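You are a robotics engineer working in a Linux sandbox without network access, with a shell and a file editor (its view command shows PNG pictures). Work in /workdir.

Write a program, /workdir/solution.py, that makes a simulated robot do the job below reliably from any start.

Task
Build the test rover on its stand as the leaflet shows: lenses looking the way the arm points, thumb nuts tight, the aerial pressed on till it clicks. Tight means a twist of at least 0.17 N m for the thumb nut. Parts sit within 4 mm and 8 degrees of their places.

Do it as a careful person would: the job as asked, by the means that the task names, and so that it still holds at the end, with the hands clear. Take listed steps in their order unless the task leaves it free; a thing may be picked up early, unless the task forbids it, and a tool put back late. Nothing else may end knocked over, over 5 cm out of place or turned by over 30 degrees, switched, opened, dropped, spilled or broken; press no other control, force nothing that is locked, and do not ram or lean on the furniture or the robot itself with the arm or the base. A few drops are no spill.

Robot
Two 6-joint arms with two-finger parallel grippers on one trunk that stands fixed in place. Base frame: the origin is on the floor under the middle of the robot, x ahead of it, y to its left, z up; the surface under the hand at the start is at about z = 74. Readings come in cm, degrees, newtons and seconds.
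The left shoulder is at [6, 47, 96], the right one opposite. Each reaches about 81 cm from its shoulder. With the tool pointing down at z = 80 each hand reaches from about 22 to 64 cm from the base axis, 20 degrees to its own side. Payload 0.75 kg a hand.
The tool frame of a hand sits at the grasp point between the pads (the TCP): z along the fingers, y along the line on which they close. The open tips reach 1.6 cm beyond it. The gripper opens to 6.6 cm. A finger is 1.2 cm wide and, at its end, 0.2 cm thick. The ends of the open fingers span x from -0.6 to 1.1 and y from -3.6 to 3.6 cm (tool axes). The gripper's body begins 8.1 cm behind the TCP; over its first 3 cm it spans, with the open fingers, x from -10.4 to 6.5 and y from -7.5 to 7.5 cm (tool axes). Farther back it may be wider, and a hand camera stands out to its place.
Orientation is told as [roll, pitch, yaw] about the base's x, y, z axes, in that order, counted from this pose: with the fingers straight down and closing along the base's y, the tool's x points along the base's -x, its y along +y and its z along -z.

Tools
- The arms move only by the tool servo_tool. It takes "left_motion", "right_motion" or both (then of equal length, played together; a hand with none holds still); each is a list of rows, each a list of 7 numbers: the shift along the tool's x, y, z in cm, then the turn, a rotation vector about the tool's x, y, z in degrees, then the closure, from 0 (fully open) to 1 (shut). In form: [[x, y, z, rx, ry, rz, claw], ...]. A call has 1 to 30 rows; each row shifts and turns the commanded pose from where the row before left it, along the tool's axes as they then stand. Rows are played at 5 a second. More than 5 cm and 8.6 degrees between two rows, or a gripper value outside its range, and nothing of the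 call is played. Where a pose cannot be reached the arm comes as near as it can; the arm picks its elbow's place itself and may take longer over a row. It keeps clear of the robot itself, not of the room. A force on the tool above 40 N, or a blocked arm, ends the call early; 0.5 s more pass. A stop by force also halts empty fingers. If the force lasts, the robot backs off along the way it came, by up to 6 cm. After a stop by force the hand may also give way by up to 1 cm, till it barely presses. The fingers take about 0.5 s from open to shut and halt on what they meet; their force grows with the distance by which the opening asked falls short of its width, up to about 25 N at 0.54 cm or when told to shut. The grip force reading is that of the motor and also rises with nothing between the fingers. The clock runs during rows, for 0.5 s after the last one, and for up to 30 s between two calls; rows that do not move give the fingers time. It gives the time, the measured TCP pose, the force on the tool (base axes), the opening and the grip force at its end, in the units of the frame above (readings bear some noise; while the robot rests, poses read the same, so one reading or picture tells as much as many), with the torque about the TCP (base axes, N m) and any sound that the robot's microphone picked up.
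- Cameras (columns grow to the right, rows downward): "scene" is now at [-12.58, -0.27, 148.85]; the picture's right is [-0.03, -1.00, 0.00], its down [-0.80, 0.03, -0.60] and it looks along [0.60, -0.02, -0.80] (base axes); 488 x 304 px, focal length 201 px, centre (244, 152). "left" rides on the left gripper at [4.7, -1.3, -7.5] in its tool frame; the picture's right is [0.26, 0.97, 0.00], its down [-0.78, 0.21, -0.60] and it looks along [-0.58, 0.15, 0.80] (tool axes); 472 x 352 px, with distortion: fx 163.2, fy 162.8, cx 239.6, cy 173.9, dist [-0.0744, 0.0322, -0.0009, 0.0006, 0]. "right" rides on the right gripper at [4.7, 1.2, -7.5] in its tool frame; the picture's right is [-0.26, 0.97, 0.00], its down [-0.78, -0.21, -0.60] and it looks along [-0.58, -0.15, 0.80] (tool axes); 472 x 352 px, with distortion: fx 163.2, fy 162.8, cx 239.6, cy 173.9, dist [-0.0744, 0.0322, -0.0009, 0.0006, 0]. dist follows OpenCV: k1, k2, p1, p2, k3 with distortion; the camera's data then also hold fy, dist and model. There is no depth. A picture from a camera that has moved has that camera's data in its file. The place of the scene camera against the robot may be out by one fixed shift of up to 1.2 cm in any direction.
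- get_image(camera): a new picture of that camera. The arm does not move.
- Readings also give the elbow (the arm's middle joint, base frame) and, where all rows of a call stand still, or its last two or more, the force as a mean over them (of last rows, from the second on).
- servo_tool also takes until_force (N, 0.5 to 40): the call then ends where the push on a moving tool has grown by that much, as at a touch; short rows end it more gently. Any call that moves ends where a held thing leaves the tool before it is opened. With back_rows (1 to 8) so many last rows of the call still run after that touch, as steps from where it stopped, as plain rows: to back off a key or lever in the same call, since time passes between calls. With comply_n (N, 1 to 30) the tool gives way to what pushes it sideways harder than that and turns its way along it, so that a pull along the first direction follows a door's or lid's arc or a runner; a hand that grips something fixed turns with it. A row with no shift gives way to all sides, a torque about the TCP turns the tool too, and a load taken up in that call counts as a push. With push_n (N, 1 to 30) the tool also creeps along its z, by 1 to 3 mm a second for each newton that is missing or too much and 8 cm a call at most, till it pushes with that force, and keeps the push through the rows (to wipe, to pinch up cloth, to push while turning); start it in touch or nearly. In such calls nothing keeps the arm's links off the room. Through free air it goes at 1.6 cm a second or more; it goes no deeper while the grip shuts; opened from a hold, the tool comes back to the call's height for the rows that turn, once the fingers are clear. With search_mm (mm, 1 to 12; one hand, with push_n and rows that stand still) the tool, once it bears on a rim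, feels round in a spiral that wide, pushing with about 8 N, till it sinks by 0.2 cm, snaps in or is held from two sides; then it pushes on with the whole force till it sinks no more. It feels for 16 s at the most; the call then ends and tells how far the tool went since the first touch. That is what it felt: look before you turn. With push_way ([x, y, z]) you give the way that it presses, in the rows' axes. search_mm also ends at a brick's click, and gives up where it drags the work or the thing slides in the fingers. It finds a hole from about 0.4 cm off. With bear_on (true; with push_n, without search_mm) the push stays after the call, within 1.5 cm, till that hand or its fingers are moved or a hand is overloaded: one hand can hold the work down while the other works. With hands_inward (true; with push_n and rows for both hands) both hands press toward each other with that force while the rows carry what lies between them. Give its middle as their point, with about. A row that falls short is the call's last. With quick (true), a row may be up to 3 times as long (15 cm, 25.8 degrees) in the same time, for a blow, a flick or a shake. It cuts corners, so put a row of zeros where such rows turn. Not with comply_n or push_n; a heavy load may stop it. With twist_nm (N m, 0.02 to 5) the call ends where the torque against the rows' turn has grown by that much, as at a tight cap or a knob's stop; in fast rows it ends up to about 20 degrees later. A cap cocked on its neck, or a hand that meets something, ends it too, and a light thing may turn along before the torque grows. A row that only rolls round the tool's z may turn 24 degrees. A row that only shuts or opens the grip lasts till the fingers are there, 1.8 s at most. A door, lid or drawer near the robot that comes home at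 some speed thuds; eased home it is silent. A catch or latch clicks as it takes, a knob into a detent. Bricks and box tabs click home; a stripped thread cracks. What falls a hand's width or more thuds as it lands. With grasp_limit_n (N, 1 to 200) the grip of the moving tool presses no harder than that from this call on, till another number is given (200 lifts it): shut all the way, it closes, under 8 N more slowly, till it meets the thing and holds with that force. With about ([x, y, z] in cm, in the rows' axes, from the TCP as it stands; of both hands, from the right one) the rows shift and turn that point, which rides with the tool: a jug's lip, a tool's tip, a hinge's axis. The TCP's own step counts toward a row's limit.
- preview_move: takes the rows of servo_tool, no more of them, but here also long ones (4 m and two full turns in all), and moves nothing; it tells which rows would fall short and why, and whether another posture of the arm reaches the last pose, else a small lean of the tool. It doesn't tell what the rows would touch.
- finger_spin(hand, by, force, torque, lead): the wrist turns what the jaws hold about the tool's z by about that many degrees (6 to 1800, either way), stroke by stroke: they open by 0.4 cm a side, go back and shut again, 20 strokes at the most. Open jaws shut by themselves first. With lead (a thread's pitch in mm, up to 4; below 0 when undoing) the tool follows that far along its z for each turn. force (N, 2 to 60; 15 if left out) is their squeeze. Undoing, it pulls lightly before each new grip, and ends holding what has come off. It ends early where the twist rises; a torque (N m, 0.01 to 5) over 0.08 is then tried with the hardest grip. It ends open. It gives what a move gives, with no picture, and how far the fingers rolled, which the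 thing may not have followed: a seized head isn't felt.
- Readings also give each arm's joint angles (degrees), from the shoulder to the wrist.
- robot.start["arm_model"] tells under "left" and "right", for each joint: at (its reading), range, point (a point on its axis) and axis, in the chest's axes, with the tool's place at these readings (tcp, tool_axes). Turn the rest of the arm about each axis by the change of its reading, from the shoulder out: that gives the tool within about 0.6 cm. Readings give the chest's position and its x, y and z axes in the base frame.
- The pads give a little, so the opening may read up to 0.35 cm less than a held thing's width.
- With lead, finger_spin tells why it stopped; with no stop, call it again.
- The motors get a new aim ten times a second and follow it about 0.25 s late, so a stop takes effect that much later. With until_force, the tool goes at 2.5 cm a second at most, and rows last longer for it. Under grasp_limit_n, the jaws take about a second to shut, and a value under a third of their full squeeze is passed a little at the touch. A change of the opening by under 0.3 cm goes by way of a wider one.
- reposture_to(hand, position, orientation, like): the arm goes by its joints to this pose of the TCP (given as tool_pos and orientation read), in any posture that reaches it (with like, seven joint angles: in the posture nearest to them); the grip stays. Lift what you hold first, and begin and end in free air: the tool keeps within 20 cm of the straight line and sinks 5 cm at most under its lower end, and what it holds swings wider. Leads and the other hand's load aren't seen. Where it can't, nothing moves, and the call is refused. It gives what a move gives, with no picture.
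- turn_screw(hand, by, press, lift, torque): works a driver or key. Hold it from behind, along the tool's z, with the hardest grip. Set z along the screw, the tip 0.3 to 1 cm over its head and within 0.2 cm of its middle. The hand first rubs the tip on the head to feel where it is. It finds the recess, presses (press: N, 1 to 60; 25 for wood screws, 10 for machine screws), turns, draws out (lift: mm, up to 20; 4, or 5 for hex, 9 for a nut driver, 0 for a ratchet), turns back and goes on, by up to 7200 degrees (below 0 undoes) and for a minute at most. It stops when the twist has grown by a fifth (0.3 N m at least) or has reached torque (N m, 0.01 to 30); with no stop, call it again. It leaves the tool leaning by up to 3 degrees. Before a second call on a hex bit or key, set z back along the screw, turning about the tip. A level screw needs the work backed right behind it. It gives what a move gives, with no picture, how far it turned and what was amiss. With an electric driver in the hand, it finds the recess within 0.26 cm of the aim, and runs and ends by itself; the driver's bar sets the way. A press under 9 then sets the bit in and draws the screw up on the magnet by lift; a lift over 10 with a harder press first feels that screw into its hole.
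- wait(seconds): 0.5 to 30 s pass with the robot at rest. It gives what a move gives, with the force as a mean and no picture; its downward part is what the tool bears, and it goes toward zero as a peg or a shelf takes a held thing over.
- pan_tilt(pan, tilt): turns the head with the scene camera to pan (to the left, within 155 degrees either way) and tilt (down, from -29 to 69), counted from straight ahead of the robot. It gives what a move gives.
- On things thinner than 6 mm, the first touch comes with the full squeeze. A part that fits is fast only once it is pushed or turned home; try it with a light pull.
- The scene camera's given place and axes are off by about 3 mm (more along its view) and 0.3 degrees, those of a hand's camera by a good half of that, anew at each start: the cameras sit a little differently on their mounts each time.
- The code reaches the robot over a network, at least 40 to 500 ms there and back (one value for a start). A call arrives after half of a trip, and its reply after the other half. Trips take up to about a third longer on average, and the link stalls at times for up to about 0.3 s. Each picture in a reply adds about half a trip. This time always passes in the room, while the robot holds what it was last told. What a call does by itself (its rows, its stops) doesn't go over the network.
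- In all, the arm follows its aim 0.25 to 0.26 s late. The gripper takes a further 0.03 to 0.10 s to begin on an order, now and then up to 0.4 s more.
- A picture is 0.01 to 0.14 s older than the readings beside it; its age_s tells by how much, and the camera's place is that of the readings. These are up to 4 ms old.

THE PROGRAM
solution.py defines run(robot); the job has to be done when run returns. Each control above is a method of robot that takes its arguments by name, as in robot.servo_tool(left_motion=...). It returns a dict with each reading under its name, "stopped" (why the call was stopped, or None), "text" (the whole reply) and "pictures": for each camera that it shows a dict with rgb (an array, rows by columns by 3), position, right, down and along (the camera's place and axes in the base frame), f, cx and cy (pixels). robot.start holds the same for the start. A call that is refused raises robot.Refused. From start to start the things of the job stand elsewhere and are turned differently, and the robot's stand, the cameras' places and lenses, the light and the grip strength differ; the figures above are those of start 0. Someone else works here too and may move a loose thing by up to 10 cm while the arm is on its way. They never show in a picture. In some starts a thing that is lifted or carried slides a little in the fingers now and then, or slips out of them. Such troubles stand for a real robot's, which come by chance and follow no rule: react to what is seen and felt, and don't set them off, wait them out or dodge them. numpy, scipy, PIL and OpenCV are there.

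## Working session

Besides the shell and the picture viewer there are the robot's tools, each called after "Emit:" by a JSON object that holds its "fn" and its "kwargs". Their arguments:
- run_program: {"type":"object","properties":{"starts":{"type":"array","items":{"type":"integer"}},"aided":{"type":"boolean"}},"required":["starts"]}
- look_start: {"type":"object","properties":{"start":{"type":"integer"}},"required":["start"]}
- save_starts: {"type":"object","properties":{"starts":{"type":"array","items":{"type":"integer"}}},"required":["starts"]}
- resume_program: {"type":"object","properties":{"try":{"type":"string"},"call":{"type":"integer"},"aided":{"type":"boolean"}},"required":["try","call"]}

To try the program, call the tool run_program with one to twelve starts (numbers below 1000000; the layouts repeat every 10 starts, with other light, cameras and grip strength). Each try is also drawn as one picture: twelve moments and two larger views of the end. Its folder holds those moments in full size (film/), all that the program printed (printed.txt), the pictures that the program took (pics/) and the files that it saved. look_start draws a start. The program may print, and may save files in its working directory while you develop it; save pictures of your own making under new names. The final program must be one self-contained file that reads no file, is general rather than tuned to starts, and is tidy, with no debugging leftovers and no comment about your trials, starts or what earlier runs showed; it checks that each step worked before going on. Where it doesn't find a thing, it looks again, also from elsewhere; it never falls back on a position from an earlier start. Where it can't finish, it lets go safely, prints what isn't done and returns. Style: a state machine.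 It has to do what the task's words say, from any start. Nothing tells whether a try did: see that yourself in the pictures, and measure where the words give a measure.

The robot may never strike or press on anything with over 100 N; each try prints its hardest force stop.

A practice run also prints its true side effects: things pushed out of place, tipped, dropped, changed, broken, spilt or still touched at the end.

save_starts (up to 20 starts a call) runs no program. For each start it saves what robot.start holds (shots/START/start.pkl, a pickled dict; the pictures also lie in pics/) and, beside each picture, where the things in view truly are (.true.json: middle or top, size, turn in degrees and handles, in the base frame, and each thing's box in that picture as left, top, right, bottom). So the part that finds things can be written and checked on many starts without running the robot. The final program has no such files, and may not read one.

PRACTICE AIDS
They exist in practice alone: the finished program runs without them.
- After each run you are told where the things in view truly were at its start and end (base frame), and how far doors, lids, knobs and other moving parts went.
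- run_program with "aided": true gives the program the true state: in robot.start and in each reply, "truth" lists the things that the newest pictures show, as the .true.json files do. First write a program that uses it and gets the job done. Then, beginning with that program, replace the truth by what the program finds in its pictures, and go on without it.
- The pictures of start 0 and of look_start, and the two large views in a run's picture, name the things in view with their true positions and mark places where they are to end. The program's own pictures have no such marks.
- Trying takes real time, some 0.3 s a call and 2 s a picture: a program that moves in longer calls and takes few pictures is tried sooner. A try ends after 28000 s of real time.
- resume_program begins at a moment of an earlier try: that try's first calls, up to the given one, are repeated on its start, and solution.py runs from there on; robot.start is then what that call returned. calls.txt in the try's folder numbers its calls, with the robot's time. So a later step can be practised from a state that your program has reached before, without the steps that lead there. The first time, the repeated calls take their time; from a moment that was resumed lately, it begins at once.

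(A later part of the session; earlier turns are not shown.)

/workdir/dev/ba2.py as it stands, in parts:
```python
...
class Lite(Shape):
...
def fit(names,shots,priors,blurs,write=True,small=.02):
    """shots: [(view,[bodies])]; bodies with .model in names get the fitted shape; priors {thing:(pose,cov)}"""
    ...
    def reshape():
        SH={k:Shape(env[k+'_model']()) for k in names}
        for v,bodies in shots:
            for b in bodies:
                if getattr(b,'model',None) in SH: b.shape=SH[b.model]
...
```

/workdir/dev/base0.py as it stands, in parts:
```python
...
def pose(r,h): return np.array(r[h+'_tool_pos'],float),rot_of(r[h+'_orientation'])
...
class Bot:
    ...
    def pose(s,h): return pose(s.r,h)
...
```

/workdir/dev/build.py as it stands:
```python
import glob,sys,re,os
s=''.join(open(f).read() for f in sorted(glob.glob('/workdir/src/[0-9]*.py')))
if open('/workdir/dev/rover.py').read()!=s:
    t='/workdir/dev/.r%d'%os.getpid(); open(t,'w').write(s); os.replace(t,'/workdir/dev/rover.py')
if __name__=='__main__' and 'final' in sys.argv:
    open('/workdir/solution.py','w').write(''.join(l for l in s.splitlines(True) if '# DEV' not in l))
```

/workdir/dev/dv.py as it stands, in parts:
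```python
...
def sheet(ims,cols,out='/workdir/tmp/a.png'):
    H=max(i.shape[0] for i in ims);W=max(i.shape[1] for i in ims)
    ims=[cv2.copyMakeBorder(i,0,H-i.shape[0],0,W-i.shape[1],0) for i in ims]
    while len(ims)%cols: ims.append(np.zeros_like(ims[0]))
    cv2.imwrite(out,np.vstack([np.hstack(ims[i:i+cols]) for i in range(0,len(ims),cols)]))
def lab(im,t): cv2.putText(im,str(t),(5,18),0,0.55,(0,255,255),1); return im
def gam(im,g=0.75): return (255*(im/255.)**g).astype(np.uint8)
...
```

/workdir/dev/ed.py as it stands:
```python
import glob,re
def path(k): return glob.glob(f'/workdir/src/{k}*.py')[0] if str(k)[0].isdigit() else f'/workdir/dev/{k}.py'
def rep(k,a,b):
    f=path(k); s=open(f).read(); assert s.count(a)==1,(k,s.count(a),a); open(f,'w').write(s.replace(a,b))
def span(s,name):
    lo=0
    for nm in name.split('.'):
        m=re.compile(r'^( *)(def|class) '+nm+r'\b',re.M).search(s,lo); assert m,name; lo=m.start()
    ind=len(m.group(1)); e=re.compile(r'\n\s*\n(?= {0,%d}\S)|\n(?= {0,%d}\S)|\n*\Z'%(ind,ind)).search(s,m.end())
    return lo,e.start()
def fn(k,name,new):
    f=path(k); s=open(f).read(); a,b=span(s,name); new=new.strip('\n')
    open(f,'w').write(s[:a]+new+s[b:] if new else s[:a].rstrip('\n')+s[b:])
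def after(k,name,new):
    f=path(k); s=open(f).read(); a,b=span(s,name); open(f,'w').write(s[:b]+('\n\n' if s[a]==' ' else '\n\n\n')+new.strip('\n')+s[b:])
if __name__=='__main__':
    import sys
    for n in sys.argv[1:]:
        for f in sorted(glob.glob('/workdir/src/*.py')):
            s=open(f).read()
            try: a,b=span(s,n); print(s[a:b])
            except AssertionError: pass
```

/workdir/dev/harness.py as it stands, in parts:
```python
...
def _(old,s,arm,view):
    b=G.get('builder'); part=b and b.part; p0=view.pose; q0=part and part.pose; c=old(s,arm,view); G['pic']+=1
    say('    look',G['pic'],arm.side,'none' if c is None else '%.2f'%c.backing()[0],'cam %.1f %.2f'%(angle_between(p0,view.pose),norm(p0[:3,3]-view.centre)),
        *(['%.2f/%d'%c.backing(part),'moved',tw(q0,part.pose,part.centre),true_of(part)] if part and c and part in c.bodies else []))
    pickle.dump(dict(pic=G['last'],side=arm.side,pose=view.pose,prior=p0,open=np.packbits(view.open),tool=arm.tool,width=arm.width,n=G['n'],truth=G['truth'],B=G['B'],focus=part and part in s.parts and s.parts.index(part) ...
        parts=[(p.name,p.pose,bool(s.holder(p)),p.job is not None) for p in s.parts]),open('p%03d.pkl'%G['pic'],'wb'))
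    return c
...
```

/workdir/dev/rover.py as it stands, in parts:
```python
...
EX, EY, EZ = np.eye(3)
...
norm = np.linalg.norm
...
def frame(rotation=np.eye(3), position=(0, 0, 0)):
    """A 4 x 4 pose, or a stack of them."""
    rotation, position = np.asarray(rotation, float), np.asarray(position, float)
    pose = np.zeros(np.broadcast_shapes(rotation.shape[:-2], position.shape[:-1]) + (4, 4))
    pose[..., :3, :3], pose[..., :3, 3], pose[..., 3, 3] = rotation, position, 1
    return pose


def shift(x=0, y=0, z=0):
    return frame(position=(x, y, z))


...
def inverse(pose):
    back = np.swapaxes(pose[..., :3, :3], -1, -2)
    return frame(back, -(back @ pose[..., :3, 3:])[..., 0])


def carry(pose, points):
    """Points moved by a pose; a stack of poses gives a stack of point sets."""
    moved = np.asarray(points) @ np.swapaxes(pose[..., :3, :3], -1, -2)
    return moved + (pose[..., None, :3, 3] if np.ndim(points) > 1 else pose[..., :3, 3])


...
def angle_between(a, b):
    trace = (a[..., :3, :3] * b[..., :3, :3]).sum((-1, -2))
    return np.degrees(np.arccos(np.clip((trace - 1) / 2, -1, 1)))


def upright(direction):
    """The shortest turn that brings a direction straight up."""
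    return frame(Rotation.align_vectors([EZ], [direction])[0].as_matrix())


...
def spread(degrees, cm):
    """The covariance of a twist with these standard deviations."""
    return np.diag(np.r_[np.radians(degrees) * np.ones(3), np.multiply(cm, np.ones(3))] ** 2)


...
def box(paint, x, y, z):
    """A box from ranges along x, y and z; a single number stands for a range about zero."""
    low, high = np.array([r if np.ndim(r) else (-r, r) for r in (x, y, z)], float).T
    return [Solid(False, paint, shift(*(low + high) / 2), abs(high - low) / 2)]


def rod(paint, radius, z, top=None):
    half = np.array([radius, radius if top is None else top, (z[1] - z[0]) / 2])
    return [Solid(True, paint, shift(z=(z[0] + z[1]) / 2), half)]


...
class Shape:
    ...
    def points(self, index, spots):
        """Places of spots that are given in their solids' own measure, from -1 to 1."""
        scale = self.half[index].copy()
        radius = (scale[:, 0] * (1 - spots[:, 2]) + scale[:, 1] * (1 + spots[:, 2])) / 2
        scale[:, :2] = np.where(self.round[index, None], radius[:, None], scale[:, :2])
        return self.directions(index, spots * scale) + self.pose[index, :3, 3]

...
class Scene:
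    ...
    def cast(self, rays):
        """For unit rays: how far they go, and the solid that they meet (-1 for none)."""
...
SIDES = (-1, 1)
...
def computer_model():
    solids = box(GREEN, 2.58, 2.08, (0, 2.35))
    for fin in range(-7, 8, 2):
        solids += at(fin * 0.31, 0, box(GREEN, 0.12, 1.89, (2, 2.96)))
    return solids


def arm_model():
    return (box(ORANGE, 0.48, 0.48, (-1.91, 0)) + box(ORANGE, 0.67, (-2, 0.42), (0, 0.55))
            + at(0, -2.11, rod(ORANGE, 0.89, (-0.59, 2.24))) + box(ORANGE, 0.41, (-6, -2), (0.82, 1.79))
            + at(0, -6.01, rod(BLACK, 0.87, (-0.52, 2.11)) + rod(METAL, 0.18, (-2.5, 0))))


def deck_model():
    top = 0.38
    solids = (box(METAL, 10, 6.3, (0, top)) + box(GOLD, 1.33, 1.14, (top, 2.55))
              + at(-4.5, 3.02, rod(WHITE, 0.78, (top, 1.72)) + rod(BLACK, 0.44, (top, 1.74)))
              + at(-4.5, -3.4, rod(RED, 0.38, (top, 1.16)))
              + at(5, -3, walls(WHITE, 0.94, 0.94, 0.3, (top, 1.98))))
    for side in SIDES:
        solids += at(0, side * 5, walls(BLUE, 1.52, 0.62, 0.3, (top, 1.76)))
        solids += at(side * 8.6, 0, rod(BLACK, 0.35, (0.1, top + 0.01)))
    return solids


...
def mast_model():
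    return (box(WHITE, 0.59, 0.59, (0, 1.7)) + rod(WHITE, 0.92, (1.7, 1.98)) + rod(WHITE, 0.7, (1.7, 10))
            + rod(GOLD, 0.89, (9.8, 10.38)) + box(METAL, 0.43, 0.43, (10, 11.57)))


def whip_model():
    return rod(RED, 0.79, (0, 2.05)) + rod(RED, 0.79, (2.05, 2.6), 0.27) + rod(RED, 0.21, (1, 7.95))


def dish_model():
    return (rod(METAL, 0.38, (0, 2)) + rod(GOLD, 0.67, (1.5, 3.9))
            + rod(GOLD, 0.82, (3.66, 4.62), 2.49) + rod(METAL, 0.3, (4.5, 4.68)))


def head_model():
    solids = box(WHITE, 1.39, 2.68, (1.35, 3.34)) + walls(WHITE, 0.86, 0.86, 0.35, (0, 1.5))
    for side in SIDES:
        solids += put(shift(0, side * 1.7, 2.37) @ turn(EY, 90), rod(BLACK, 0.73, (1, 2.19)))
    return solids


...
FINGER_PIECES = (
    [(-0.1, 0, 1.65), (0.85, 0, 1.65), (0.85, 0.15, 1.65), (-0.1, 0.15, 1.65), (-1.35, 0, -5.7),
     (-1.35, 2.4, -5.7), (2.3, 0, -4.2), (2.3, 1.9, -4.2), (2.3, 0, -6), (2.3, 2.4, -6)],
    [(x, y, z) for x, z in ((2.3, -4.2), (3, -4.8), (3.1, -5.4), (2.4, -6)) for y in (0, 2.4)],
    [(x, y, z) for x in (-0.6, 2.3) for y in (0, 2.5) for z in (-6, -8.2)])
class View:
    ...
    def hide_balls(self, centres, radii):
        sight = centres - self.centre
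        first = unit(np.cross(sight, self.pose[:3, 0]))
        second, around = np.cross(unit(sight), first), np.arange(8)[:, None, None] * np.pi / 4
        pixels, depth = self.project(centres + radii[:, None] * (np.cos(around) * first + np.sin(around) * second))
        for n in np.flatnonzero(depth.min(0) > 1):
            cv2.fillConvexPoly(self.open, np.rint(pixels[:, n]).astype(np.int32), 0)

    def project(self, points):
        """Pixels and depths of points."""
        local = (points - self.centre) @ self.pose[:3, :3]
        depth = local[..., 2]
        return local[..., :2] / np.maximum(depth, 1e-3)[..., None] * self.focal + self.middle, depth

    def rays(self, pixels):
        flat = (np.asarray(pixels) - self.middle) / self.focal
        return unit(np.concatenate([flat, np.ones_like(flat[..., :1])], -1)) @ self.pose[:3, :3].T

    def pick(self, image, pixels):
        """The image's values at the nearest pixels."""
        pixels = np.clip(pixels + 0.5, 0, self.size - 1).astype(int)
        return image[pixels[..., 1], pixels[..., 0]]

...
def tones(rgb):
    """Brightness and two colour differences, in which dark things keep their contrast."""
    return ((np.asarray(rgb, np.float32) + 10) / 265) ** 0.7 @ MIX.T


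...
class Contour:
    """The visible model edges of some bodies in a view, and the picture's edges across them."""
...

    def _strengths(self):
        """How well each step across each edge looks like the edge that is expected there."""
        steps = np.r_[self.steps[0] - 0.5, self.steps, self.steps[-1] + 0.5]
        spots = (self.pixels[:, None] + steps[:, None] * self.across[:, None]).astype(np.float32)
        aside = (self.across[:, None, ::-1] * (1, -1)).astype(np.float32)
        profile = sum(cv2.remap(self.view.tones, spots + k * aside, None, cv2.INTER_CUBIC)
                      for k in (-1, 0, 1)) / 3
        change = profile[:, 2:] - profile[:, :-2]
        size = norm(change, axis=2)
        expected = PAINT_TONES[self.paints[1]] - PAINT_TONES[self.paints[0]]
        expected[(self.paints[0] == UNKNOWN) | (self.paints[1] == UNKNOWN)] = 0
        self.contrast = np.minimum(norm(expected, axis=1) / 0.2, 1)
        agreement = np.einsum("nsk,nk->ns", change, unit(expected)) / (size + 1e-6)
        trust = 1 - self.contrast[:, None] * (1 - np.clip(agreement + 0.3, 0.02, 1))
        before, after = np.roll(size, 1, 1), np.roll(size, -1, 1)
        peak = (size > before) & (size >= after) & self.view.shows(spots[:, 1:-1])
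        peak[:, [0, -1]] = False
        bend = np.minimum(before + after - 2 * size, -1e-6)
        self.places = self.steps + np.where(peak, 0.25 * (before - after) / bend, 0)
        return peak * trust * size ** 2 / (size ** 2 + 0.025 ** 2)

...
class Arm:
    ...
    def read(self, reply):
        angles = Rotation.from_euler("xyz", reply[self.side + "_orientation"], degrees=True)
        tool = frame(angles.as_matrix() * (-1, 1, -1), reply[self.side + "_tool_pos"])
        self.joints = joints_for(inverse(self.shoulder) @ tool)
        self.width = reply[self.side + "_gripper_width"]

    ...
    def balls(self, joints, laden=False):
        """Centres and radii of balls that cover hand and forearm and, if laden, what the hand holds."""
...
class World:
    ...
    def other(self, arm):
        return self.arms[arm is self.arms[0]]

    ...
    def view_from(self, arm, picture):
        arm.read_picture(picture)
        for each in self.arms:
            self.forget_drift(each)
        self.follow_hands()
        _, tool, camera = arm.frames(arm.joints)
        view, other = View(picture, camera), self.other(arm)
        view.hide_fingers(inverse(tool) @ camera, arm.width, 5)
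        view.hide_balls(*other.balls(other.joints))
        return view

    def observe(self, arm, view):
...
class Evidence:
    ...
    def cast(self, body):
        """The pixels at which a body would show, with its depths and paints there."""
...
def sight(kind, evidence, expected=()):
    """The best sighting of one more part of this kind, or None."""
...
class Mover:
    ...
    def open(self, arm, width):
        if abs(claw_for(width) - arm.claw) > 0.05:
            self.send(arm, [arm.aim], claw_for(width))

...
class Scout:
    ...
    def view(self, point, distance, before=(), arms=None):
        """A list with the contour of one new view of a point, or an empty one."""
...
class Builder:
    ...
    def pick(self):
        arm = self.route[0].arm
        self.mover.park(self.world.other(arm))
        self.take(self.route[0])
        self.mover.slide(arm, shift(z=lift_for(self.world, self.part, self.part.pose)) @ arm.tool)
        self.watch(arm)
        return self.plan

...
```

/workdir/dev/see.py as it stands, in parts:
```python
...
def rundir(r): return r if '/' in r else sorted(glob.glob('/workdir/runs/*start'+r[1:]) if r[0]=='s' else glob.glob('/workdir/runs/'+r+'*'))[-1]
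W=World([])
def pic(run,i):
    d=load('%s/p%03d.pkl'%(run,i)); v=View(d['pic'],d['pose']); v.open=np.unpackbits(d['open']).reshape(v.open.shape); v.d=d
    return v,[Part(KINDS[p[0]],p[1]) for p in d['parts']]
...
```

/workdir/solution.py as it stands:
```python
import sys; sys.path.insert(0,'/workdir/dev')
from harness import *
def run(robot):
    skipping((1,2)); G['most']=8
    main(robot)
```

```bash
cd /workdir/dev; cat ba2.py; cat t1.py | head -30
```

```text
# fits the float literals of chosen models to pictures; see fit()
from dv import *
import ast
F='/workdir/src/30_models.py'
class Lite(Shape):
    def __init__(s,solids): s.round=np.array([x.round for x in solids]); s.pose=np.array([x.pose for x in solids]); s.half=np.array([x.half for x in solids])
def fit(names,shots,priors,blurs,write=True,small=.02):
    """shots: [(view,[bodies])]; bodies with .model in names get the fitted shape; priors {thing:(pose,cov)}"""
    src=open(F).read(); tree=ast.parse(src); P=[]
    class Tr(ast.NodeTransformer):
        fn=None
        def visit_FunctionDef(s,n):
            s.fn=n.name[:-6] if n.name[:-6] in names else None; s.generic_visit(n); s.fn=None; return n
        def visit_Constant(s,n):
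            if isinstance(n.value,float) and s.fn:
                P.append((s.fn,n.lineno,n.col_offset,n.end_col_offset,n.value)); return ast.parse(f'PV[{len(P)-1}]',mode='eval').body
            return n
    tree=ast.fix_missing_locations(Tr().visit(tree)); PV=np.array([p[4] for p in P]); P0=PV.copy(); env=dict(vars(rover),PV=PV); exec(compile(tree,F,'exec'),env)
    lines=src.split('\n'); ang=np.array([lines[p[1]-1][:p[2]].rstrip('-').endswith(('EX, ','EY, ')) for p in P],bool); psig=np.where(ang,10,0.5)
    n=len(P); slot={}
    for o in priors: slot[o]=n; n+=6
    def reshape():
        SH={k:Shape(env[k+'_model']()) for k in names}
        for v,bodies in shots:
            for b in bodies:
                if getattr(b,'model',None) in SH: b.shape=SH[b.model]
    reshape()
    for blur in blurs:
        pert={k:[] for k in names}
        for i,p in enumerate(P):
            PV[i]+=1e-3; pert[p[0]].append((i,Lite(env[p[0]+'_model']()))); PV[i]-=1e-3
        A=np.zeros((n,n)); g=np.zeros(n); I=np.arange(len(P)); ps=np.where(abs(P0)<.65,small/20 if blur>.9 else small,psig); A[I,I]=1/ps**2; g[I]=(P0-PV)/ps**2; Q=[]
        for o,(T0,C) in priors.items():
            sl=slice(slot[o],slot[o]+6); K=np.linalg.inv(C); A[sl,sl]+=K; g[sl]+=K@twist_between(o.pose,T0,o.centre)
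        for v,bodies in shots:
            for b in bodies: b.shape.outline(carry(inverse(b.pose),v.centre)); b.dev=b.shape.dev
            c=Contour(v,bodies,bodies,int(2.5*blur+2),spacing=2); X,e,w,pull=match(c,blur); w=w/(0.7*blur)**2
            for k,b in enumerate(bodies):
                m=c.owner==k
                if not m.any(): continue
                cols=[]; J=[]
                if v in slot: cols+=range(slot[v],slot[v]+6); J+=[-np.cross(X[m]-v.centre,pull[m]),-pull[m]]
                if b in slot: cols+=range(slot[b],slot[b]+6); J+=[np.cross(X[m]-b.centre,pull[m]),pull[m]]
                pl=pull[m]@b.pose[:3,:3]
                if getattr(b,'model',None) in pert: Q.append(c.backing(b))
                for i,L in pert.get(getattr(b,'model',None),()): cols.append(i); J.append((((L.points(c.dev[0][m],c.dev[1][m])-c.local[m])/1e-3)*pl).sum(1)[:,None])
                if cols: J=np.hstack(J); A[np.ix_(cols,cols)]+=J.T*w[m]@J; g[cols]+=J.T@(w[m]*e[m])
        C=np.linalg.inv(A); x=C@g*1.5; PV+=np.clip(x[:len(P)],-.3*psig*blur,.3*psig*blur); sd=np.sqrt(np.diag(C))[:len(P)]
        for o,k in slot.items(): o.pose=screw(x[k:k+6],o.centre)@o.pose
        reshape(); Q=np.array(Q)
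    print('backing %.3f'%np.average(Q[:,0],weights=Q[:,1]))
    ch=set()
    for p,v in sorted(zip(P,PV),key=lambda z:(z[0][1],-z[0][2])):
        l=lines[p[1]-1]; t=f'{v:.2f}'; pre=l[:p[2]]
        if v<0 and pre.endswith('-'): pre=pre[:-1]; t=t[1:]
        lines[p[1]-1]=pre+t+l[p[3]:]; ch.add(p[1]-1)
    print('\n'.join(lines[i] for i in sorted(ch)))
    if write: open(F,'w').write('\n'.join(lines))
    print('unsure',[(p[0],round(float(v),2)) for p,v,d in zip(P,PV,sd) if d>.06])
from sets import *
import collections
D=collections.defaultdict(list)
for s,(bodies,views) in loadsets().items():
    for b in bodies[4:]:
        if b.pose[2,2]>.999: D[b.name].append((b.pose[2,3],b.pose[2,3]+b.shape.high[2],getattr(b,'truth',{}).get('foot_top_z',[75,75])[1]-75))
for k,v in D.items(): print(k,np.array(v[:3]).tolist().__repr__()[:0],*np.array(v[:3]))
```

```bash
cd /workdir/dev; cat > refit.py <<'E'
# refit.py names(comma) run:from-to ... : static scenes (one per range)
from see import *
from ba2 import fit
MODEL={'chassis':'chassis','wheel leg':'leg','battery':'battery','computer':'computer','deck':'deck','solar wing':'wing','mast':'mast','camera head':'head','dish':'dish','coring arm':'arm','thumb nut':'nut','red aerial':'whip'}
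def refit(names,runs,write=False,most=60):
    shots=[]; priors={}
    for r in runs:
        run=rundir(r); known=[]
        for f in sorted(glob.glob(run+'/p???.pkl')):
            v,parts=pic(run,int(f[-7:-4])); bodies=[]
            if v.pose is v.d['prior']: continue
            for p,d in zip(parts,v.d['parts']):
                p.model=MODEL[p.name]; p.fitted=d[3]
                o=None if d[2] else next((k for k in known if k.kind is p.kind and norm(k.centre-p.centre)<(.06 if d[3] else .25) and (p.kind.round or angle_between(k.pose,p.pose)<2)),None)
                if not o and not d[2]: known.append(p)
                bodies.append(o or p)
            c=Contour(v,W.fixed+bodies,(),1,4); cnt=np.bincount(c.owner,minlength=len(c.bodies))[4:]
            if not any(b.model in names and n>15 and norm(b.centre-v.centre)<27 for b,n in zip(bodies,cnt)): continue
            shots.append((v,W.fixed+[b for b,n in zip(bodies,cnt) if n>0 or norm(b.centre-v.centre)<15]))
    shots=shots[::1+len(shots)//most]
    for v,bs in shots:
        priors[v]=(v.pose,spread(1,.3))
        for b in bs[4:]:
            flat=b.pose[2,2]>.995 and b.kind.stands and abs(b.pose[2,3])<.35
            if b not in priors: priors[b]=(shift(*b.pose[:2,3])@upright(b.pose[:3,2])@frame(b.pose[:3,:3]),spread((.1,.1,3),(.3,.3,.005))) if flat else (b.pose,spread(3,.2))
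    print(len(shots),'pictures'); fit(names,shots,priors,[1.5,1.5,1,1,1,.8,.8,.7,.7],write,.05)
    return shots
if __name__=='__main__': refit(sys.argv[1].split(','),[a for a in sys.argv[2:] if a!='w'],'w' in sys.argv)
E
time ./py refit.py dish 027_start0 027_start4 027_start9; ./py refit.py whip 027_start0 027_start4 027_start9;  ./py refit.py computer,head 027_start0 027_start4 027_start9 019_start11 019_start12; ./py refit.py arm,mast 027_start0 027_start4 027_start9; ./py refit.py wing 027_start4 027_start9;  ./py refit.py deck,nut 027_start0 027_start4 027_start9
```

```text
43 pictures
backing 0.978
    return (rod(METAL, 0.36, (0, 2)) + rod(GOLD, 0.66, (1.50, 3.90))
            + rod(GOLD, 0.82, (3.66, 4.66), 2.46) + rod(METAL, 0.29, (4.50, 4.74)))
unsure [('dish', 3.9), ('dish', 0.82), ('dish', 3.66), ('dish', 4.5)]
53 pictures
backing 0.960
    return rod(RED, 0.74, (0, 2.03)) + rod(RED, 0.80, (2.07, 2.65), 0.24) + rod(RED, 0.19, (1, 7.92))
unsure []
42 pictures
backing 0.873
    solids = box(GREEN, 2.58, 2.08, (0, 2.29))
        solids += at(fin * 0.32, 0, box(GREEN, 0.14, 1.90, (2, 2.92)))
    solids = box(WHITE, 1.39, 2.68, (1.31, 3.29)) + walls(WHITE, 0.87, 0.91, 0.33, (0, 1.50))
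        solids += put(shift(0, side * 1.71, 2.34) @ turn(EY, 90), rod(BLACK, 0.73, (1, 2.20)))
unsure [('head', 1.5)]
59 pictures
backing 0.811
    return (box(ORANGE, 0.46, 0.50, (-1.97, 0)) + box(ORANGE, 0.72, (-2, 0.44), (0, 0.53))
            + at(0, -2.14, rod(ORANGE, 0.90, (-0.62, 2.25))) + box(ORANGE, 0.49, (-6, -2), (0.82, 1.73))
            + at(0, -6.05, rod(BLACK, 0.87, (-0.56, 2.06)) + rod(METAL, 0.17, (-2.60, 0))))
    return (box(WHITE, 0.71, 0.63, (0, 1.61)) + rod(WHITE, 0.88, (1.80, 1.80)) + rod(WHITE, 0.72, (1.54, 10))
            + rod(GOLD, 0.90, (9.89, 10.46)) + box(METAL, 0.42, 0.41, (10, 11.64)))
unsure [('mast', 1.61), ('mast', 1.8), ('mast', 1.8), ('mast', 1.54), ('mast', 9.89), ('mast', 10.46), ('mast', 11.64)]
45 pictures
backing 0.928
    solids = (at(0, 0.36, box(WHITE, 1.23, 3 / 10, (-3 / 2, 0))) + box(WHITE, 3 / 2, 1, (0, 3 / 2))
              + at(0, -4, box(NAVY, 6, 3, (0.28, top - 1 / 50)) + box(WHITE, 5.85, 2.84, (top - 1 / 50, top))))
        solids += at(x * 0.95, y * 0.91 - 4, box(NAVY, 0.86, 0.82, (top - 1 / 100, top + 1 / 1000)))
unsure []
48 pictures
backing 0.917
    top = 0.36
    solids = (box(METAL, 10, 6.28, (0, top)) + box(GOLD, 1.34, 1.14, (top, 2.47))
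              + at(-4.50, 3.00, rod(WHITE, 0.79, (top, 1.68)) + rod(BLACK, 0.44, (top, 1.78)))
              + at(-4.49, -3.40, rod(RED, 0.36, (top, 1.11)))
              + at(5, -3, walls(WHITE, 0.96, 0.95, 0.32, (top, 1.99))))
        solids += at(0, side * 5, walls(BLUE, 1.50, 0.62, 0.29, (top, 1.72)))
        solids += at(side * 8.59, 0, rod(BLACK, 0.35, (0.10, top + 0.04)))
    return (rod(BLACK, 1.23, (0.60, 1.71)) + rod(SLATE, 1.23, (1.71, 1.71)) + rod(BLACK, 0.76, (0, 0.60))
            + rod(BLACK, 0.29, (1, 1.76)))
unsure [('deck', 8.59)]
real	0m36.408s
user	0m34.987s
sys	0m0.810s
```

```bash
cd /workdir/dev; ./py see.py 027_start4 116 121 123 125 027_start9:114 027_start0:47 90 91 c=4.5 N=340
```

```text
(no output)
```

View /workdir/tmp/a.png

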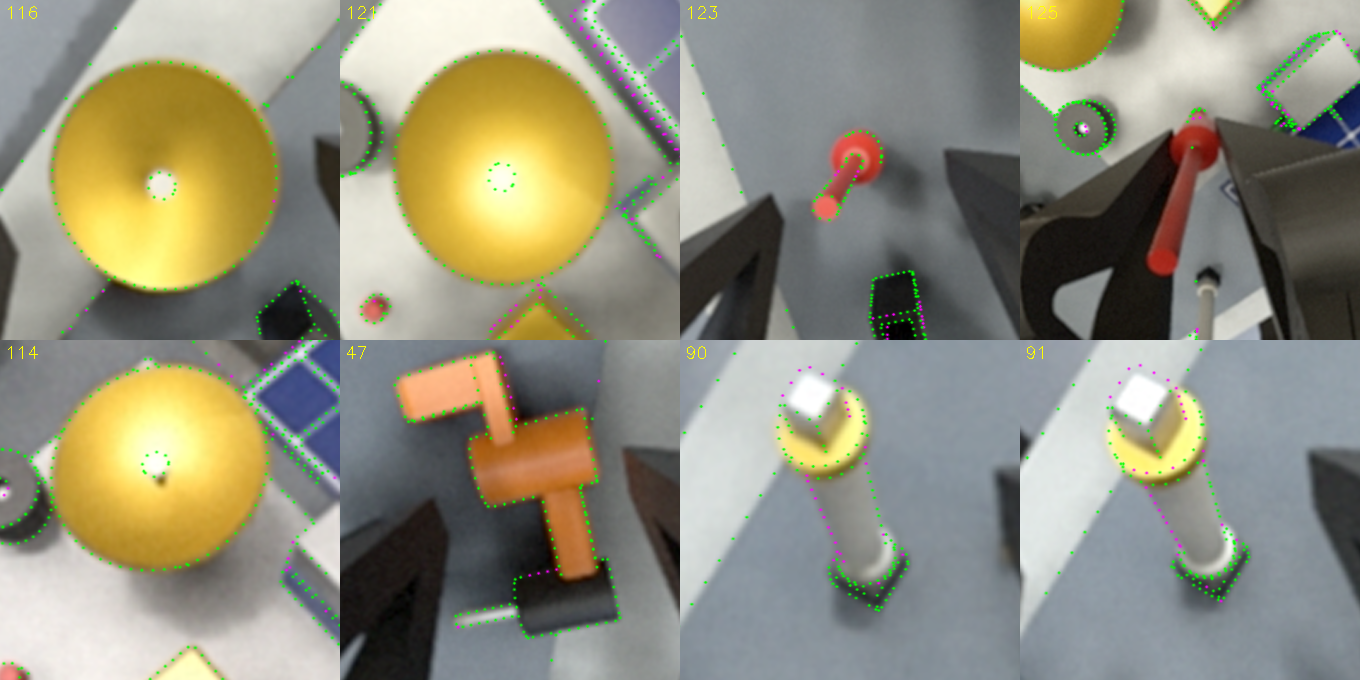

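```bash
cd /workdir/dev; ./py ed.py View Contour.__init__ Contour.match Contour.backing; grep -n "\.open\b" ../src/65_find.py | cut -c1-150
```

```text
class View:
    """An undistorted picture, with the pose of its camera in the bench's frame."""

    def __init__(self, picture, pose):
        self.pose, self.focal = pose, picture["f"]
        self.middle = np.array([picture["cx"], picture["cy"]])
        rgb = np.ascontiguousarray(picture["rgb"], np.uint8)
        self.size = np.array(rgb.shape[1::-1])
        self.open = np.zeros(rgb.shape[:2], np.uint8)
        self.open[2:-2, 2:-2] = 1
        if "dist" in picture:
            ideal = np.array([[self.focal, 0, self.middle[0]], [0, self.focal, self.middle[1]], EZ])
            lens = ideal.copy()
            lens[1, 1] = picture["fy"]
            maps = cv2.initUndistortRectifyMap(lens, np.array(picture["dist"], float), None, ideal,
                                               rgb.shape[1::-1], cv2.CV_32FC1)
            rgb = cv2.remap(rgb, *maps, cv2.INTER_CUBIC, borderMode=cv2.BORDER_REPLICATE)
        self.rgb = rgb
        self.tones = tones(rgb)

    @property
    def centre(self):
        return self.pose[:3, 3]

    def hide_fingers(self, mount, width, margin=2):
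        """Marks what the hand itself covers; mount is the camera's pose in the tool's frame."""
        covered = np.zeros_like(self.open)
        for side, piece in itertools.product((-1, 1), FINGER_PIECES):
            local = carry(inverse(mount), (piece + EY * width / 2) * (1, side, 1))
            pixels = local[:, :2] / np.maximum(local[:, 2:], 0.2) * self.focal + self.middle
            cv2.fillConvexPoly(covered, cv2.convexHull(np.rint(pixels).astype(np.int32)), 1)
        covered[-35:] = 1
        disc = cv2.getStructuringElement(cv2.MORPH_ELLIPSE, (2 * margin + 1,) * 2)
        self.open &= 1 - cv2.dilate(covered, disc)

    def hide_balls(self, centres, radii):
        sight = centres - self.centre
        first = unit(np.cross(sight, self.pose[:3, 0]))
        second, around = np.cross(unit(sight), first), np.arange(8)[:, None, None] * np.pi / 4
        pixels, depth = self.project(centres + radii[:, None] * (np.cos(around) * first + np.sin(around) * second))
        for n in np.flatnonzero(depth.min(0) > 1):
            cv2.fillConvexPoly(self.open, np.rint(pixels[:, n]).astype(np.int32), 0)

    def project(self, points):
        """Pixels and depths of points."""
        local = (points - self.centre) @ self.pose[:3, :3]
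        depth = local[..., 2]
        return local[..., :2] / np.maximum(depth, 1e-3)[..., None] * self.focal + self.middle, depth

    def rays(self, pixels):
        flat = (np.asarray(pixels) - self.middle) / self.focal
        return unit(np.concatenate([flat, np.ones_like(flat[..., :1])], -1)) @ self.pose[:3, :3].T

    def pick(self, image, pixels):
        """The image's values at the nearest pixels."""
        pixels = np.clip(pixels + 0.5, 0, self.size - 1).astype(int)
        return image[pixels[..., 1], pixels[..., 0]]

    def shows(self, pixels):
        return self.pick(self.open, pixels) > 0
    def __init__(self, view, bodies, scenery, reach, spacing=3):
        parts = []
        for n, body in enumerate(bodies):
            points, tangents, lines = body.shape.outline(carry(inverse(body.pose), view.centre))
            parts.append((np.full(len(lines), n), points, carry(body.pose, points),
                          tangents @ body.pose[:3, :3].T, lines + 4096 * n + 2048))
        owner, local, points, tangents, lines = (np.concatenate(p) for p in zip(*parts))
        pixels, depth = view.project(points)
        keep = np.flatnonzero((depth > 1) & view.shows(pixels))
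        along = view.project(points[keep] + 0.01 * tangents[keep])[0] - pixels[keep]
        across = unit(along[:, ::-1] * (1, -1))
        cell = np.where(abs(along[:, 0]) > abs(along[:, 1]), pixels[keep, 0] // spacing,
                        pixels[keep, 1] // spacing + 500) + 1000 * (along.sum(1) > 0)
        first = np.unique(lines[keep] * 2000 + cell, return_index=True)[1]
        keep, across = keep[first], across[first]
        scene = Scene(list(bodies) + [b for b in scenery if b not in bodies], view.centre)
        sight = points[keep] - view.centre
        seen = scene.cast(unit(sight))[0] > norm(sight, axis=1) - 0.06
        keep, across = keep[seen], across[seen]
        self.view, self.bodies, self.across = view, bodies, across
        self.owner, self.local, self.pixels = owner[keep], local[keep], pixels[keep]
        self.lines = np.unique(lines[keep], return_inverse=True)[1]
        self.paints = [scene.paint[scene.cast(view.rays(self.pixels + side * across))[1]]
                       for side in (-1, 1)]
        self.dev = [np.concatenate([b.dev[k] for b in bodies])[keep] for k in (0, 1)] if hasattr(bodies[0], "dev") else None  # DEV
        self.steps = np.arange(-reach, reach + 0.1, 0.5)
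        self.contrast, self.places = np.zeros(0), self.steps
        self.strength = self._strengths() if len(keep) else np.zeros((0, len(self.steps)))
        self.worth = (0.4 + 0.6 * self.contrast) / (1 + np.bincount(self.lines)[self.lines] / 12)
    def match(self, moved, blur):
        """The errors of the edge points in pixels, and their weights."""
        errors = self.places - moved[:, None]
        votes = self.strength * np.exp(-0.5 * (errors / np.reshape(blur, (-1, 1))) ** 2)
        total = votes.sum(1)
        self.support = total / (total + 0.3)
        return (votes * errors).sum(1) / (total + 1e-9), self.support * self.worth
    def backing(self, body=None):
        """The share of a body's clear edges that the picture shows, and the number of their points."""
        clear = self.contrast * (self.owner == self.bodies.index(body) if body else 1)
        return clear @ self.support / (0.75 * clear.sum() + 1e-6), clear.sum()
43:        self.depth = np.where(view.open[::2, ::2], np.inf, 0)
```

```bash
cd /workdir/dev; cat > /tmp/e.py <<'E'
from ed import *
fn(40,'View.hide_fingers','''
    def hide_fingers(self, mount, width):
        """Marks what the hand itself covers; mount is the camera's pose in the tool's frame."""
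        self.open[-40:] = 0
        self.mount, self.width, self.past_fingers = mount, width, self.open.copy()
        for side in SIDES:
            covered = np.zeros_like(self.open)
            for piece in FINGER_PIECES:
                local = carry(inverse(mount), (piece + EY * width / 2) * (1, side, 1))
                pixels = local[:, :2] / np.maximum(local[:, 2:], 0.2) * self.focal + self.middle
                cv2.fillConvexPoly(covered, cv2.convexHull(np.rint(pixels).astype(np.int32)), 1)
            self.fingers[side] = covered + cv2.dilate(covered, cv2.getStructuringElement(cv2.MORPH_ELLIPSE, (11, 11)))
            self.open &= self.fingers[side] == 0
''')
fn(40,'View.shows','''
    def shows(self, points):
        """Which points are in the picture and not behind a hand."""
        pixels, depth = self.project(points)
        shown = (depth > 1) & (self.pick(self.past_fingers, pixels) > 0)
        x, y, z = carry(self.mount @ inverse(self.pose), points).T
        for side, covered in self.fingers.items():
            shown &= ((self.pick(covered, pixels) == 0) | (x > np.clip(1.7 - 0.31 * z, 1.2, 3.4))
                      | (np.maximum(side * y, side * self.mount[1, 3]) < self.width / 2 - 0.3))
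        return shown
''')
rep(40,"keep = np.flatnonzero((depth > 1) & view.shows(pixels))","keep = np.flatnonzero(view.shows(points))")
rep(40,'''        pixels, depth = view.project(points)
        keep = np.flatnonzero(view.shows(points))''','''        pixels, keep = view.project(points)[0], np.flatnonzero(view.shows(points))''')
rep(40,'''        self.paints = [scene.paint[scene.cast(view.rays(self.pixels + side * across))[1]]
                       for side in (-1, 1)]
''','''        self.paints = [scene.paint[scene.cast(view.rays(self.pixels + side * across))[1]] for side in SIDES]
''')
rep(40,'''        self.paints = [scene.paint[scene.cast(view.rays(self.pixels + side * across))[1]] for side in SIDES]
''','''        self.paints = []
        for beside in (self.pixels - across, self.pixels + across):
            depth, solid = scene.cast(view.rays(beside))
            finger = sum(view.pick(covered, beside) == 2 for covered in view.fingers.values())
            self.paints.append(np.where(finger * (depth > norm(sight[seen], axis=1) + 1), BLACK, scene.paint[solid]))
''')
rep(40,'''        self.rgb = rgb
        self.tones = tones(rgb)
''','''        self.rgb, self.tones = rgb, tones(rgb)
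        self.mount, self.width, self.fingers, self.past_fingers = np.eye(4), 0, {}, self.open
''')
rep(60,'''        view.hide_fingers(inverse(tool) @ camera, arm.width, 5)
        view.hide_balls(*other.balls(other.joints))
''','''        view.hide_balls(*other.balls(other.joints))
        view.hide_fingers(inverse(tool) @ camera, arm.width)
''')
rep('harness',"open=np.packbits(view.open)","past=np.packbits(view.past_fingers),mount=view.mount")
rep('see',"v.open=np.unpackbits(d['open']).reshape(v.open.shape); v.d=d","v.d=d\n    if 'past' in d: v.open=np.unpackbits(d['past']).reshape(v.open.shape)\n    v.hide_fingers(d.get('mount',inverse(d['tool'])@d['pose']),d['width'])")
rep(30,"rod(RED, 0.79, (0, 2.05)) + rod(RED, 0.79, (2.05, 2.6), 0.27) + rod(RED, 0.21, (1, 7.95))","rod(RED, 0.76, (0, 2.05)) + rod(RED, 0.76, (2.05, 2.65), 0.25) + rod(RED, 0.2, (1, 7.95))")
rep(30,"+ rod(GOLD, 0.89, (9.8, 10.38)) + box(METAL, 0.43, 0.43, (10, 11.57)))","+ rod(GOLD, 0.9, (9.8, 10.4)) + box(METAL, 0.41, 0.41, (10, 11.25)) + box(METAL, 0.3, 0.3, (11, 11.6)))")
rep(30,"(3.66, 4.62), 2.49) + rod(METAL, 0.3, (4.5, 4.68)))","(3.66, 4.62), 2.47) + rod(METAL, 0.29, (4.5, 4.7)))")
rep(30,"box(GOLD, 1.33, 1.14, (top, 2.55))","box(GOLD, 1.34, 1.14, (top, 2.52))")
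rep(30,"box(WHITE, 1.39, 2.68, (1.35, 3.34))","box(WHITE, 1.39, 2.68, (1.33, 3.3))")
rep(30,"box(GREEN, 2.58, 2.08, (0, 2.35))","box(GREEN, 2.58, 2.08, (0, 2.31))")
rep(30,"box(GREEN, 0.12, 1.89, (2, 2.96))","box(GREEN, 0.13, 1.9, (2, 2.94))")
rep(30,"box(ORANGE, 0.67, (-2, 0.42), (0, 0.55))","box(ORANGE, 0.7, (-2, 0.43), (0, 0.53))")
rep(30,"box(ORANGE, 0.41, (-6, -2), (0.82, 1.79))","box(ORANGE, 0.45, (-6, -2), (0.82, 1.75))")
E
./py /tmp/e.py; ./py build.py; grep -n "shows(\|hide_fingers" ../src/*.py *.py | grep -v rover.py | cut -c1-120; grep -h -A6 '"dish aerial"' ../shots/{1,3,8}/pics/000_scene.true.json | tr -d ' \n' | cut -c1-300;  ./py see.py 027_start4 124 127 027_start9:119 120 027_start0:93 116 58 56 c=4.5 N=340
```

```text
../src/40_vision.py:36:    def hide_fingers(self, mount, width):
../src/40_vision.py:72:    def shows(self, points):
../src/40_vision.py:107:        pixels, keep = view.project(points)[0], np.flatnonzero(view.shows(points))
../src/40_vision.py:147:        peak = (size > before) & (size >= after) & self.view.shows(spots[:, 1:-1])
../src/60_world.py:136:        view.hide_fingers(inverse(tool) @ camera, arm.width)
see.py:9:    v.hide_fingers(d.get('mount',inverse(d['tool'])@d['pose']),d['width'])
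sets.py:14:        if d['cam']!='scene': v.hide_fingers(inverse(toolpose(d['r'],d['cam']))@C,d['r'][d['cam']+'_gripper_w
sets.py:36:                vs=sorted([v for v in views if v.shows(v.project(b.centre)[0])],key=lambda v:norm(v.centre-b.
sf.py:9:        if d>1 and v.shows(px): c.append((norm(v.centre-p),i,v))
top.py:8:        v,_=pic(run,i); px,d=v.project(P); ok=(d>1)&v.shows(px); m=np.where(ok,unit(v.centre-P)[:,2]-norm(v.cen
{"time_s":0.0,"things":[{"name":"roverchassis","centre":[42.0,35.0,78.1],"size":[21.4,12.7,6.3],"yaw":-90.0,"tilt":0,"foot_top_z":[75.0,81.3],"box":[106,118,167,151]},{"name":"wheelleg","centre":[56.8,43.7,80.4],"size":[6.0,5.8,9.7],"yaw":-90.0,"tilt":0,"foot_top_z":[75.5,85.2],"box":[111,92,130,116Traceback (most recent call last):
  File "/workdir/dev/see.py", line 18, in <module>
    im=overlay(v,W.fixed+parts,S=S,crop=crop,dots=o.get('d')!='0')
  File "/workdir/dev/dv.py", line 30, in overlay
    c=Contour(view,bodies,scenery,3,spacing=2);
  File "/workdir/dev/rover.py", line 624, in __init__
    self.strength = self._strengths() if len(keep) else np.zeros((0, len(self.steps)))
                    ~~~~~~~~~~~~~~~^^
  File "/workdir/dev/rover.py", line 642, in _strengths
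    peak = (size > before) & (size >= after) & self.view.shows(spots[:, 1:-1])
                                               ~~~~~~~~~~~~~~~^^^^^^^^^^^^^^^^
  File "/workdir/dev/rover.py", line 569, in shows
    pixels, depth = self.project(points)
                    ~~~~~~~~~~~~^^^^^^^^
  File "/workdir/dev/rover.py", line 554, in project
    local = (points - self.centre) @ self.pose[:3, :3]
             ~~~~~~~^~~~~~~~~~~~~
ValueError: operands could not be broadcast together with shapes (278,13,2) (3,) 
```

View /workdir/tmp/a.png

```text
The path /workdir/tmp/a.png does not exist. Please provide a valid path.
```

```bash
cd /workdir/dev; cat > /tmp/e.py <<'E'
from ed import *
fn(40,'View.shows','''
    def shows(self, points, pixels):
        """For each point, which of its pixels are in the picture with no hand in front of the point."""
        shown = self.pick(self.past_fingers, pixels) > 0
        x, y, z = carry(self.mount @ inverse(self.pose), points).T
        for side, covered in self.fingers.items():
            between = np.maximum(side * y, side * self.mount[1, 3]) < self.width / 2 - 0.3
            shown &= (self.pick(covered, pixels) == 0) | (between | (x > np.clip(1.7 - 0.31 * z, 1.2, 3.4)))[:, None]
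        return shown
''')
rep(40,"        pixels, keep = view.project(points)[0], np.flatnonzero(view.shows(points))","        pixels, depth = view.project(points)\n        keep = np.flatnonzero((depth > 1) & view.shows(points, pixels[:, None])[:, 0])")
rep(40,"self.view.shows(spots[:, 1:-1])","self.view.shows(points, spots[:, 1:-1])")
rep(40,"def _strengths(self):","def _strengths(self, points):")
rep(40,"self._strengths()","self._strengths(points[keep])")
for k in('sf','top'): rep(k,"v.shows(px)","(v.pick(v.open,px)>0)")
E
./py /tmp/e.py; ./py build.py;  ./py see.py 027_start4 124 127 027_start9:119 120 027_start0:93 116 58 56 c=4.5 N=340
```

```text
(no output)
```

View /workdir/tmp/a.png

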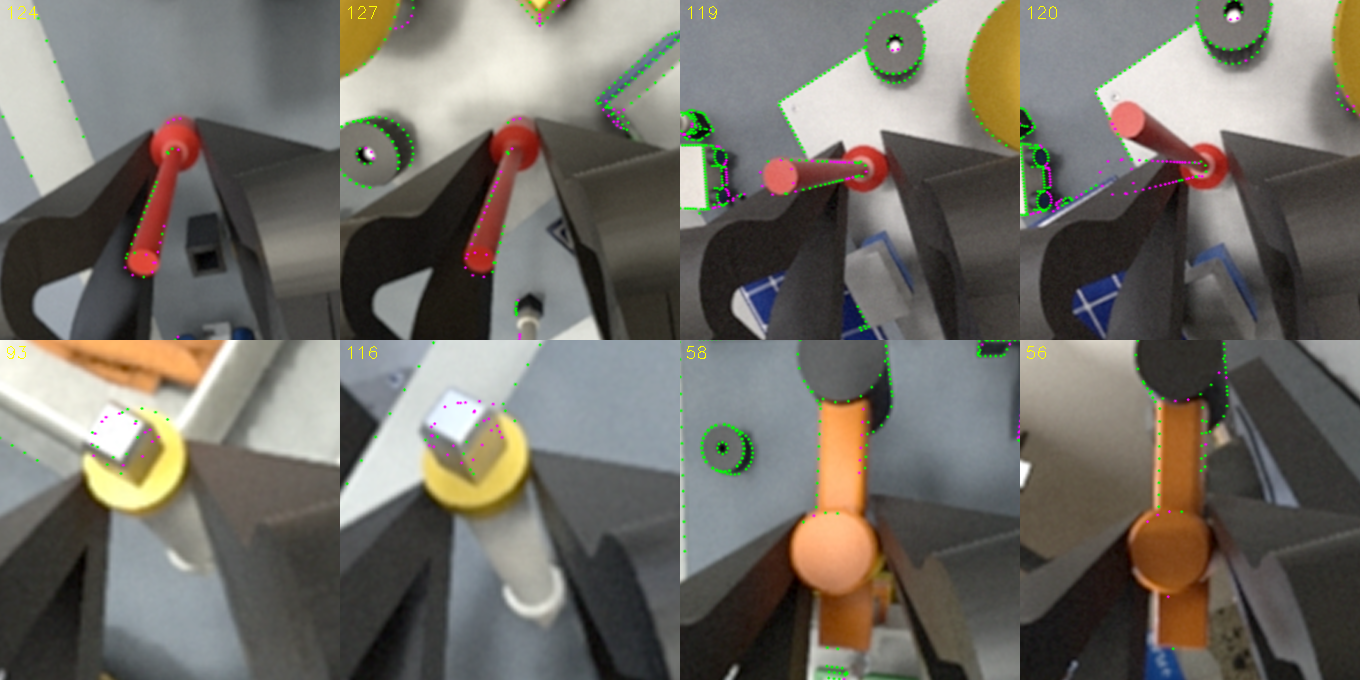

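```bash
cd /workdir/dev; grep -n -A6 "^FINGER_PIECES" ../src/40_vision.py; cat > t4.py <<'E'
from see import *
ims=[]
for r,i in (('027_start4',124),('027_start0',58),('027_start0',52),('027_start9',116),('027_start9',91),('027_start0',10)):
    v,p=pic(rundir(r),i); S=3; im=cv2.resize(gam(v.rgb[:,:,::-1],.55),None,fx=S,fy=S,interpolation=cv2.INTER_CUBIC)
    for s,c in v.fingers.items(): cv2.drawContours(im,cv2.findContours(cv2.resize((c==2).astype(np.uint8),None,fx=S,fy=S),cv2.RETR_LIST,cv2.CHAIN_APPROX_NONE)[0],-1,(0,255,0),1)
    ims.append(lab(im[130*S:250*S,160*S:320*S].copy(),'%s %.1f'%(v.d['side'],v.d['width'])))
sheet(ims,3)
E
./py t4.py
```

```text
5:FINGER_PIECES = (
6-    [(-0.1, 0, 1.65), (0.85, 0, 1.65), (0.85, 0.15, 1.65), (-0.1, 0.15, 1.65), (-1.35, 0, -5.7),
7-     (-1.35, 2.4, -5.7), (2.3, 0, -4.2), (2.3, 1.9, -4.2), (2.3, 0, -6), (2.3, 2.4, -6)],
8-    [(x, y, z) for x, z in ((2.3, -4.2), (3, -4.8), (3.1, -5.4), (2.4, -6)) for y in (0, 2.4)],
9-    [(x, y, z) for x in (-0.6, 2.3) for y in (0, 2.5) for z in (-6, -8.2)])
10-
11-
```

View /workdir/tmp/a.png

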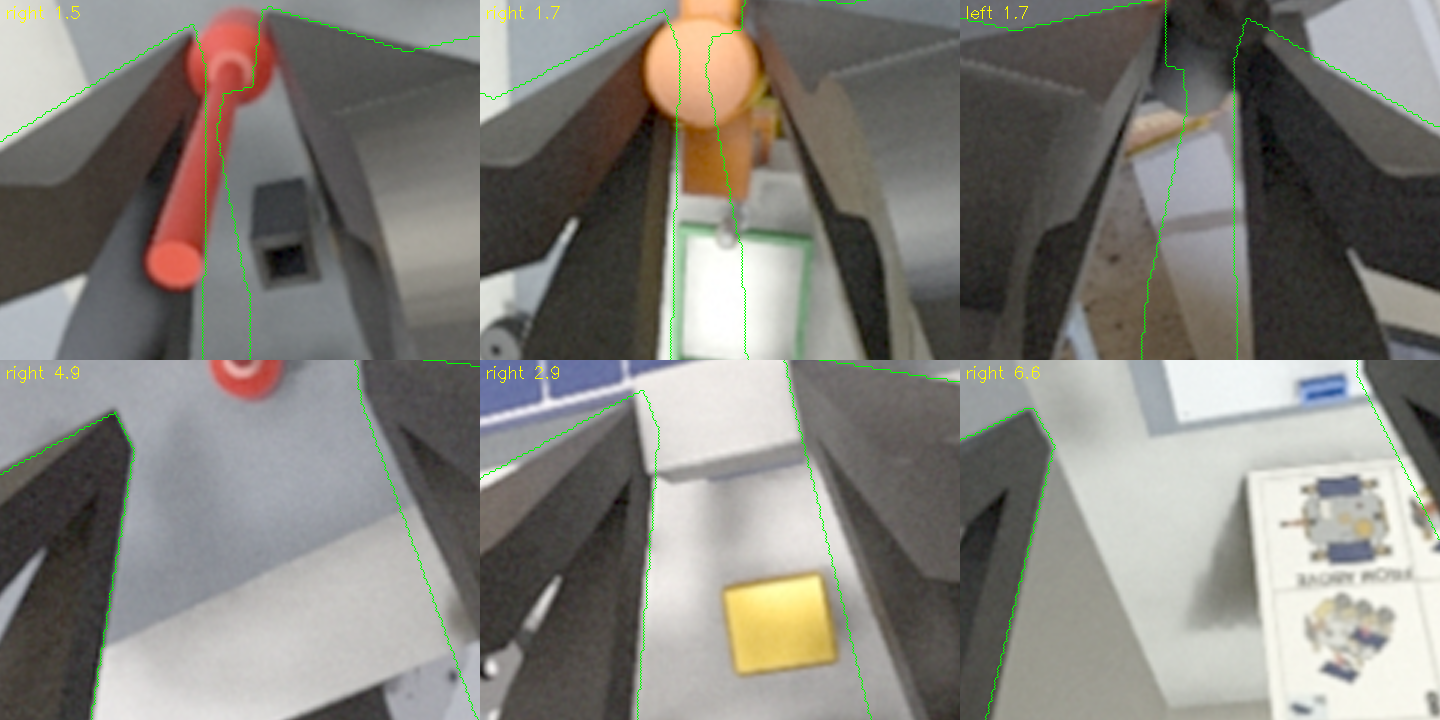

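```bash
cd /workdir/dev; cat > /tmp/e.py <<'E'
from ed import *
s=open(path(40)).read(); a=s.index('FINGER_PIECES = ('); b=s.index('\n\n',a)
open(path(40),'w').write(s[:a]+'''FINGER_PIECES = (
    [(-0.1, 0.04, 1.6), (0.85, 0.04, 1.6), (0.85, 0.2, 1.6), (-0.1, 0.2, 1.6), (-1.35, 0.2, -5.7),
     (-1.35, 2.4, -5.7), (2.3, 0.65, -4.2), (2.3, 1.9, -4.2), (2.3, 0.75, -6), (2.3, 2.4, -6)],
    [(x, y, z) for x, z in ((2.3, -4.2), (3, -4.8), (3.1, -5.4), (2.4, -6)) for y in (0.8, 2.4)],
    [(x, y, z) for x in (-0.6, 2.3) for y in (0.45 + x / 7, 2.5) for z in (-6, -8.2)])'''+s[b:])
rep(40,"(11, 11)","(9, 9)")
E
./py /tmp/e.py; ./py build.py; sed -i 's/S=3/S=2/' t4.py; ./py t4.py
```

```text
(no output)
```

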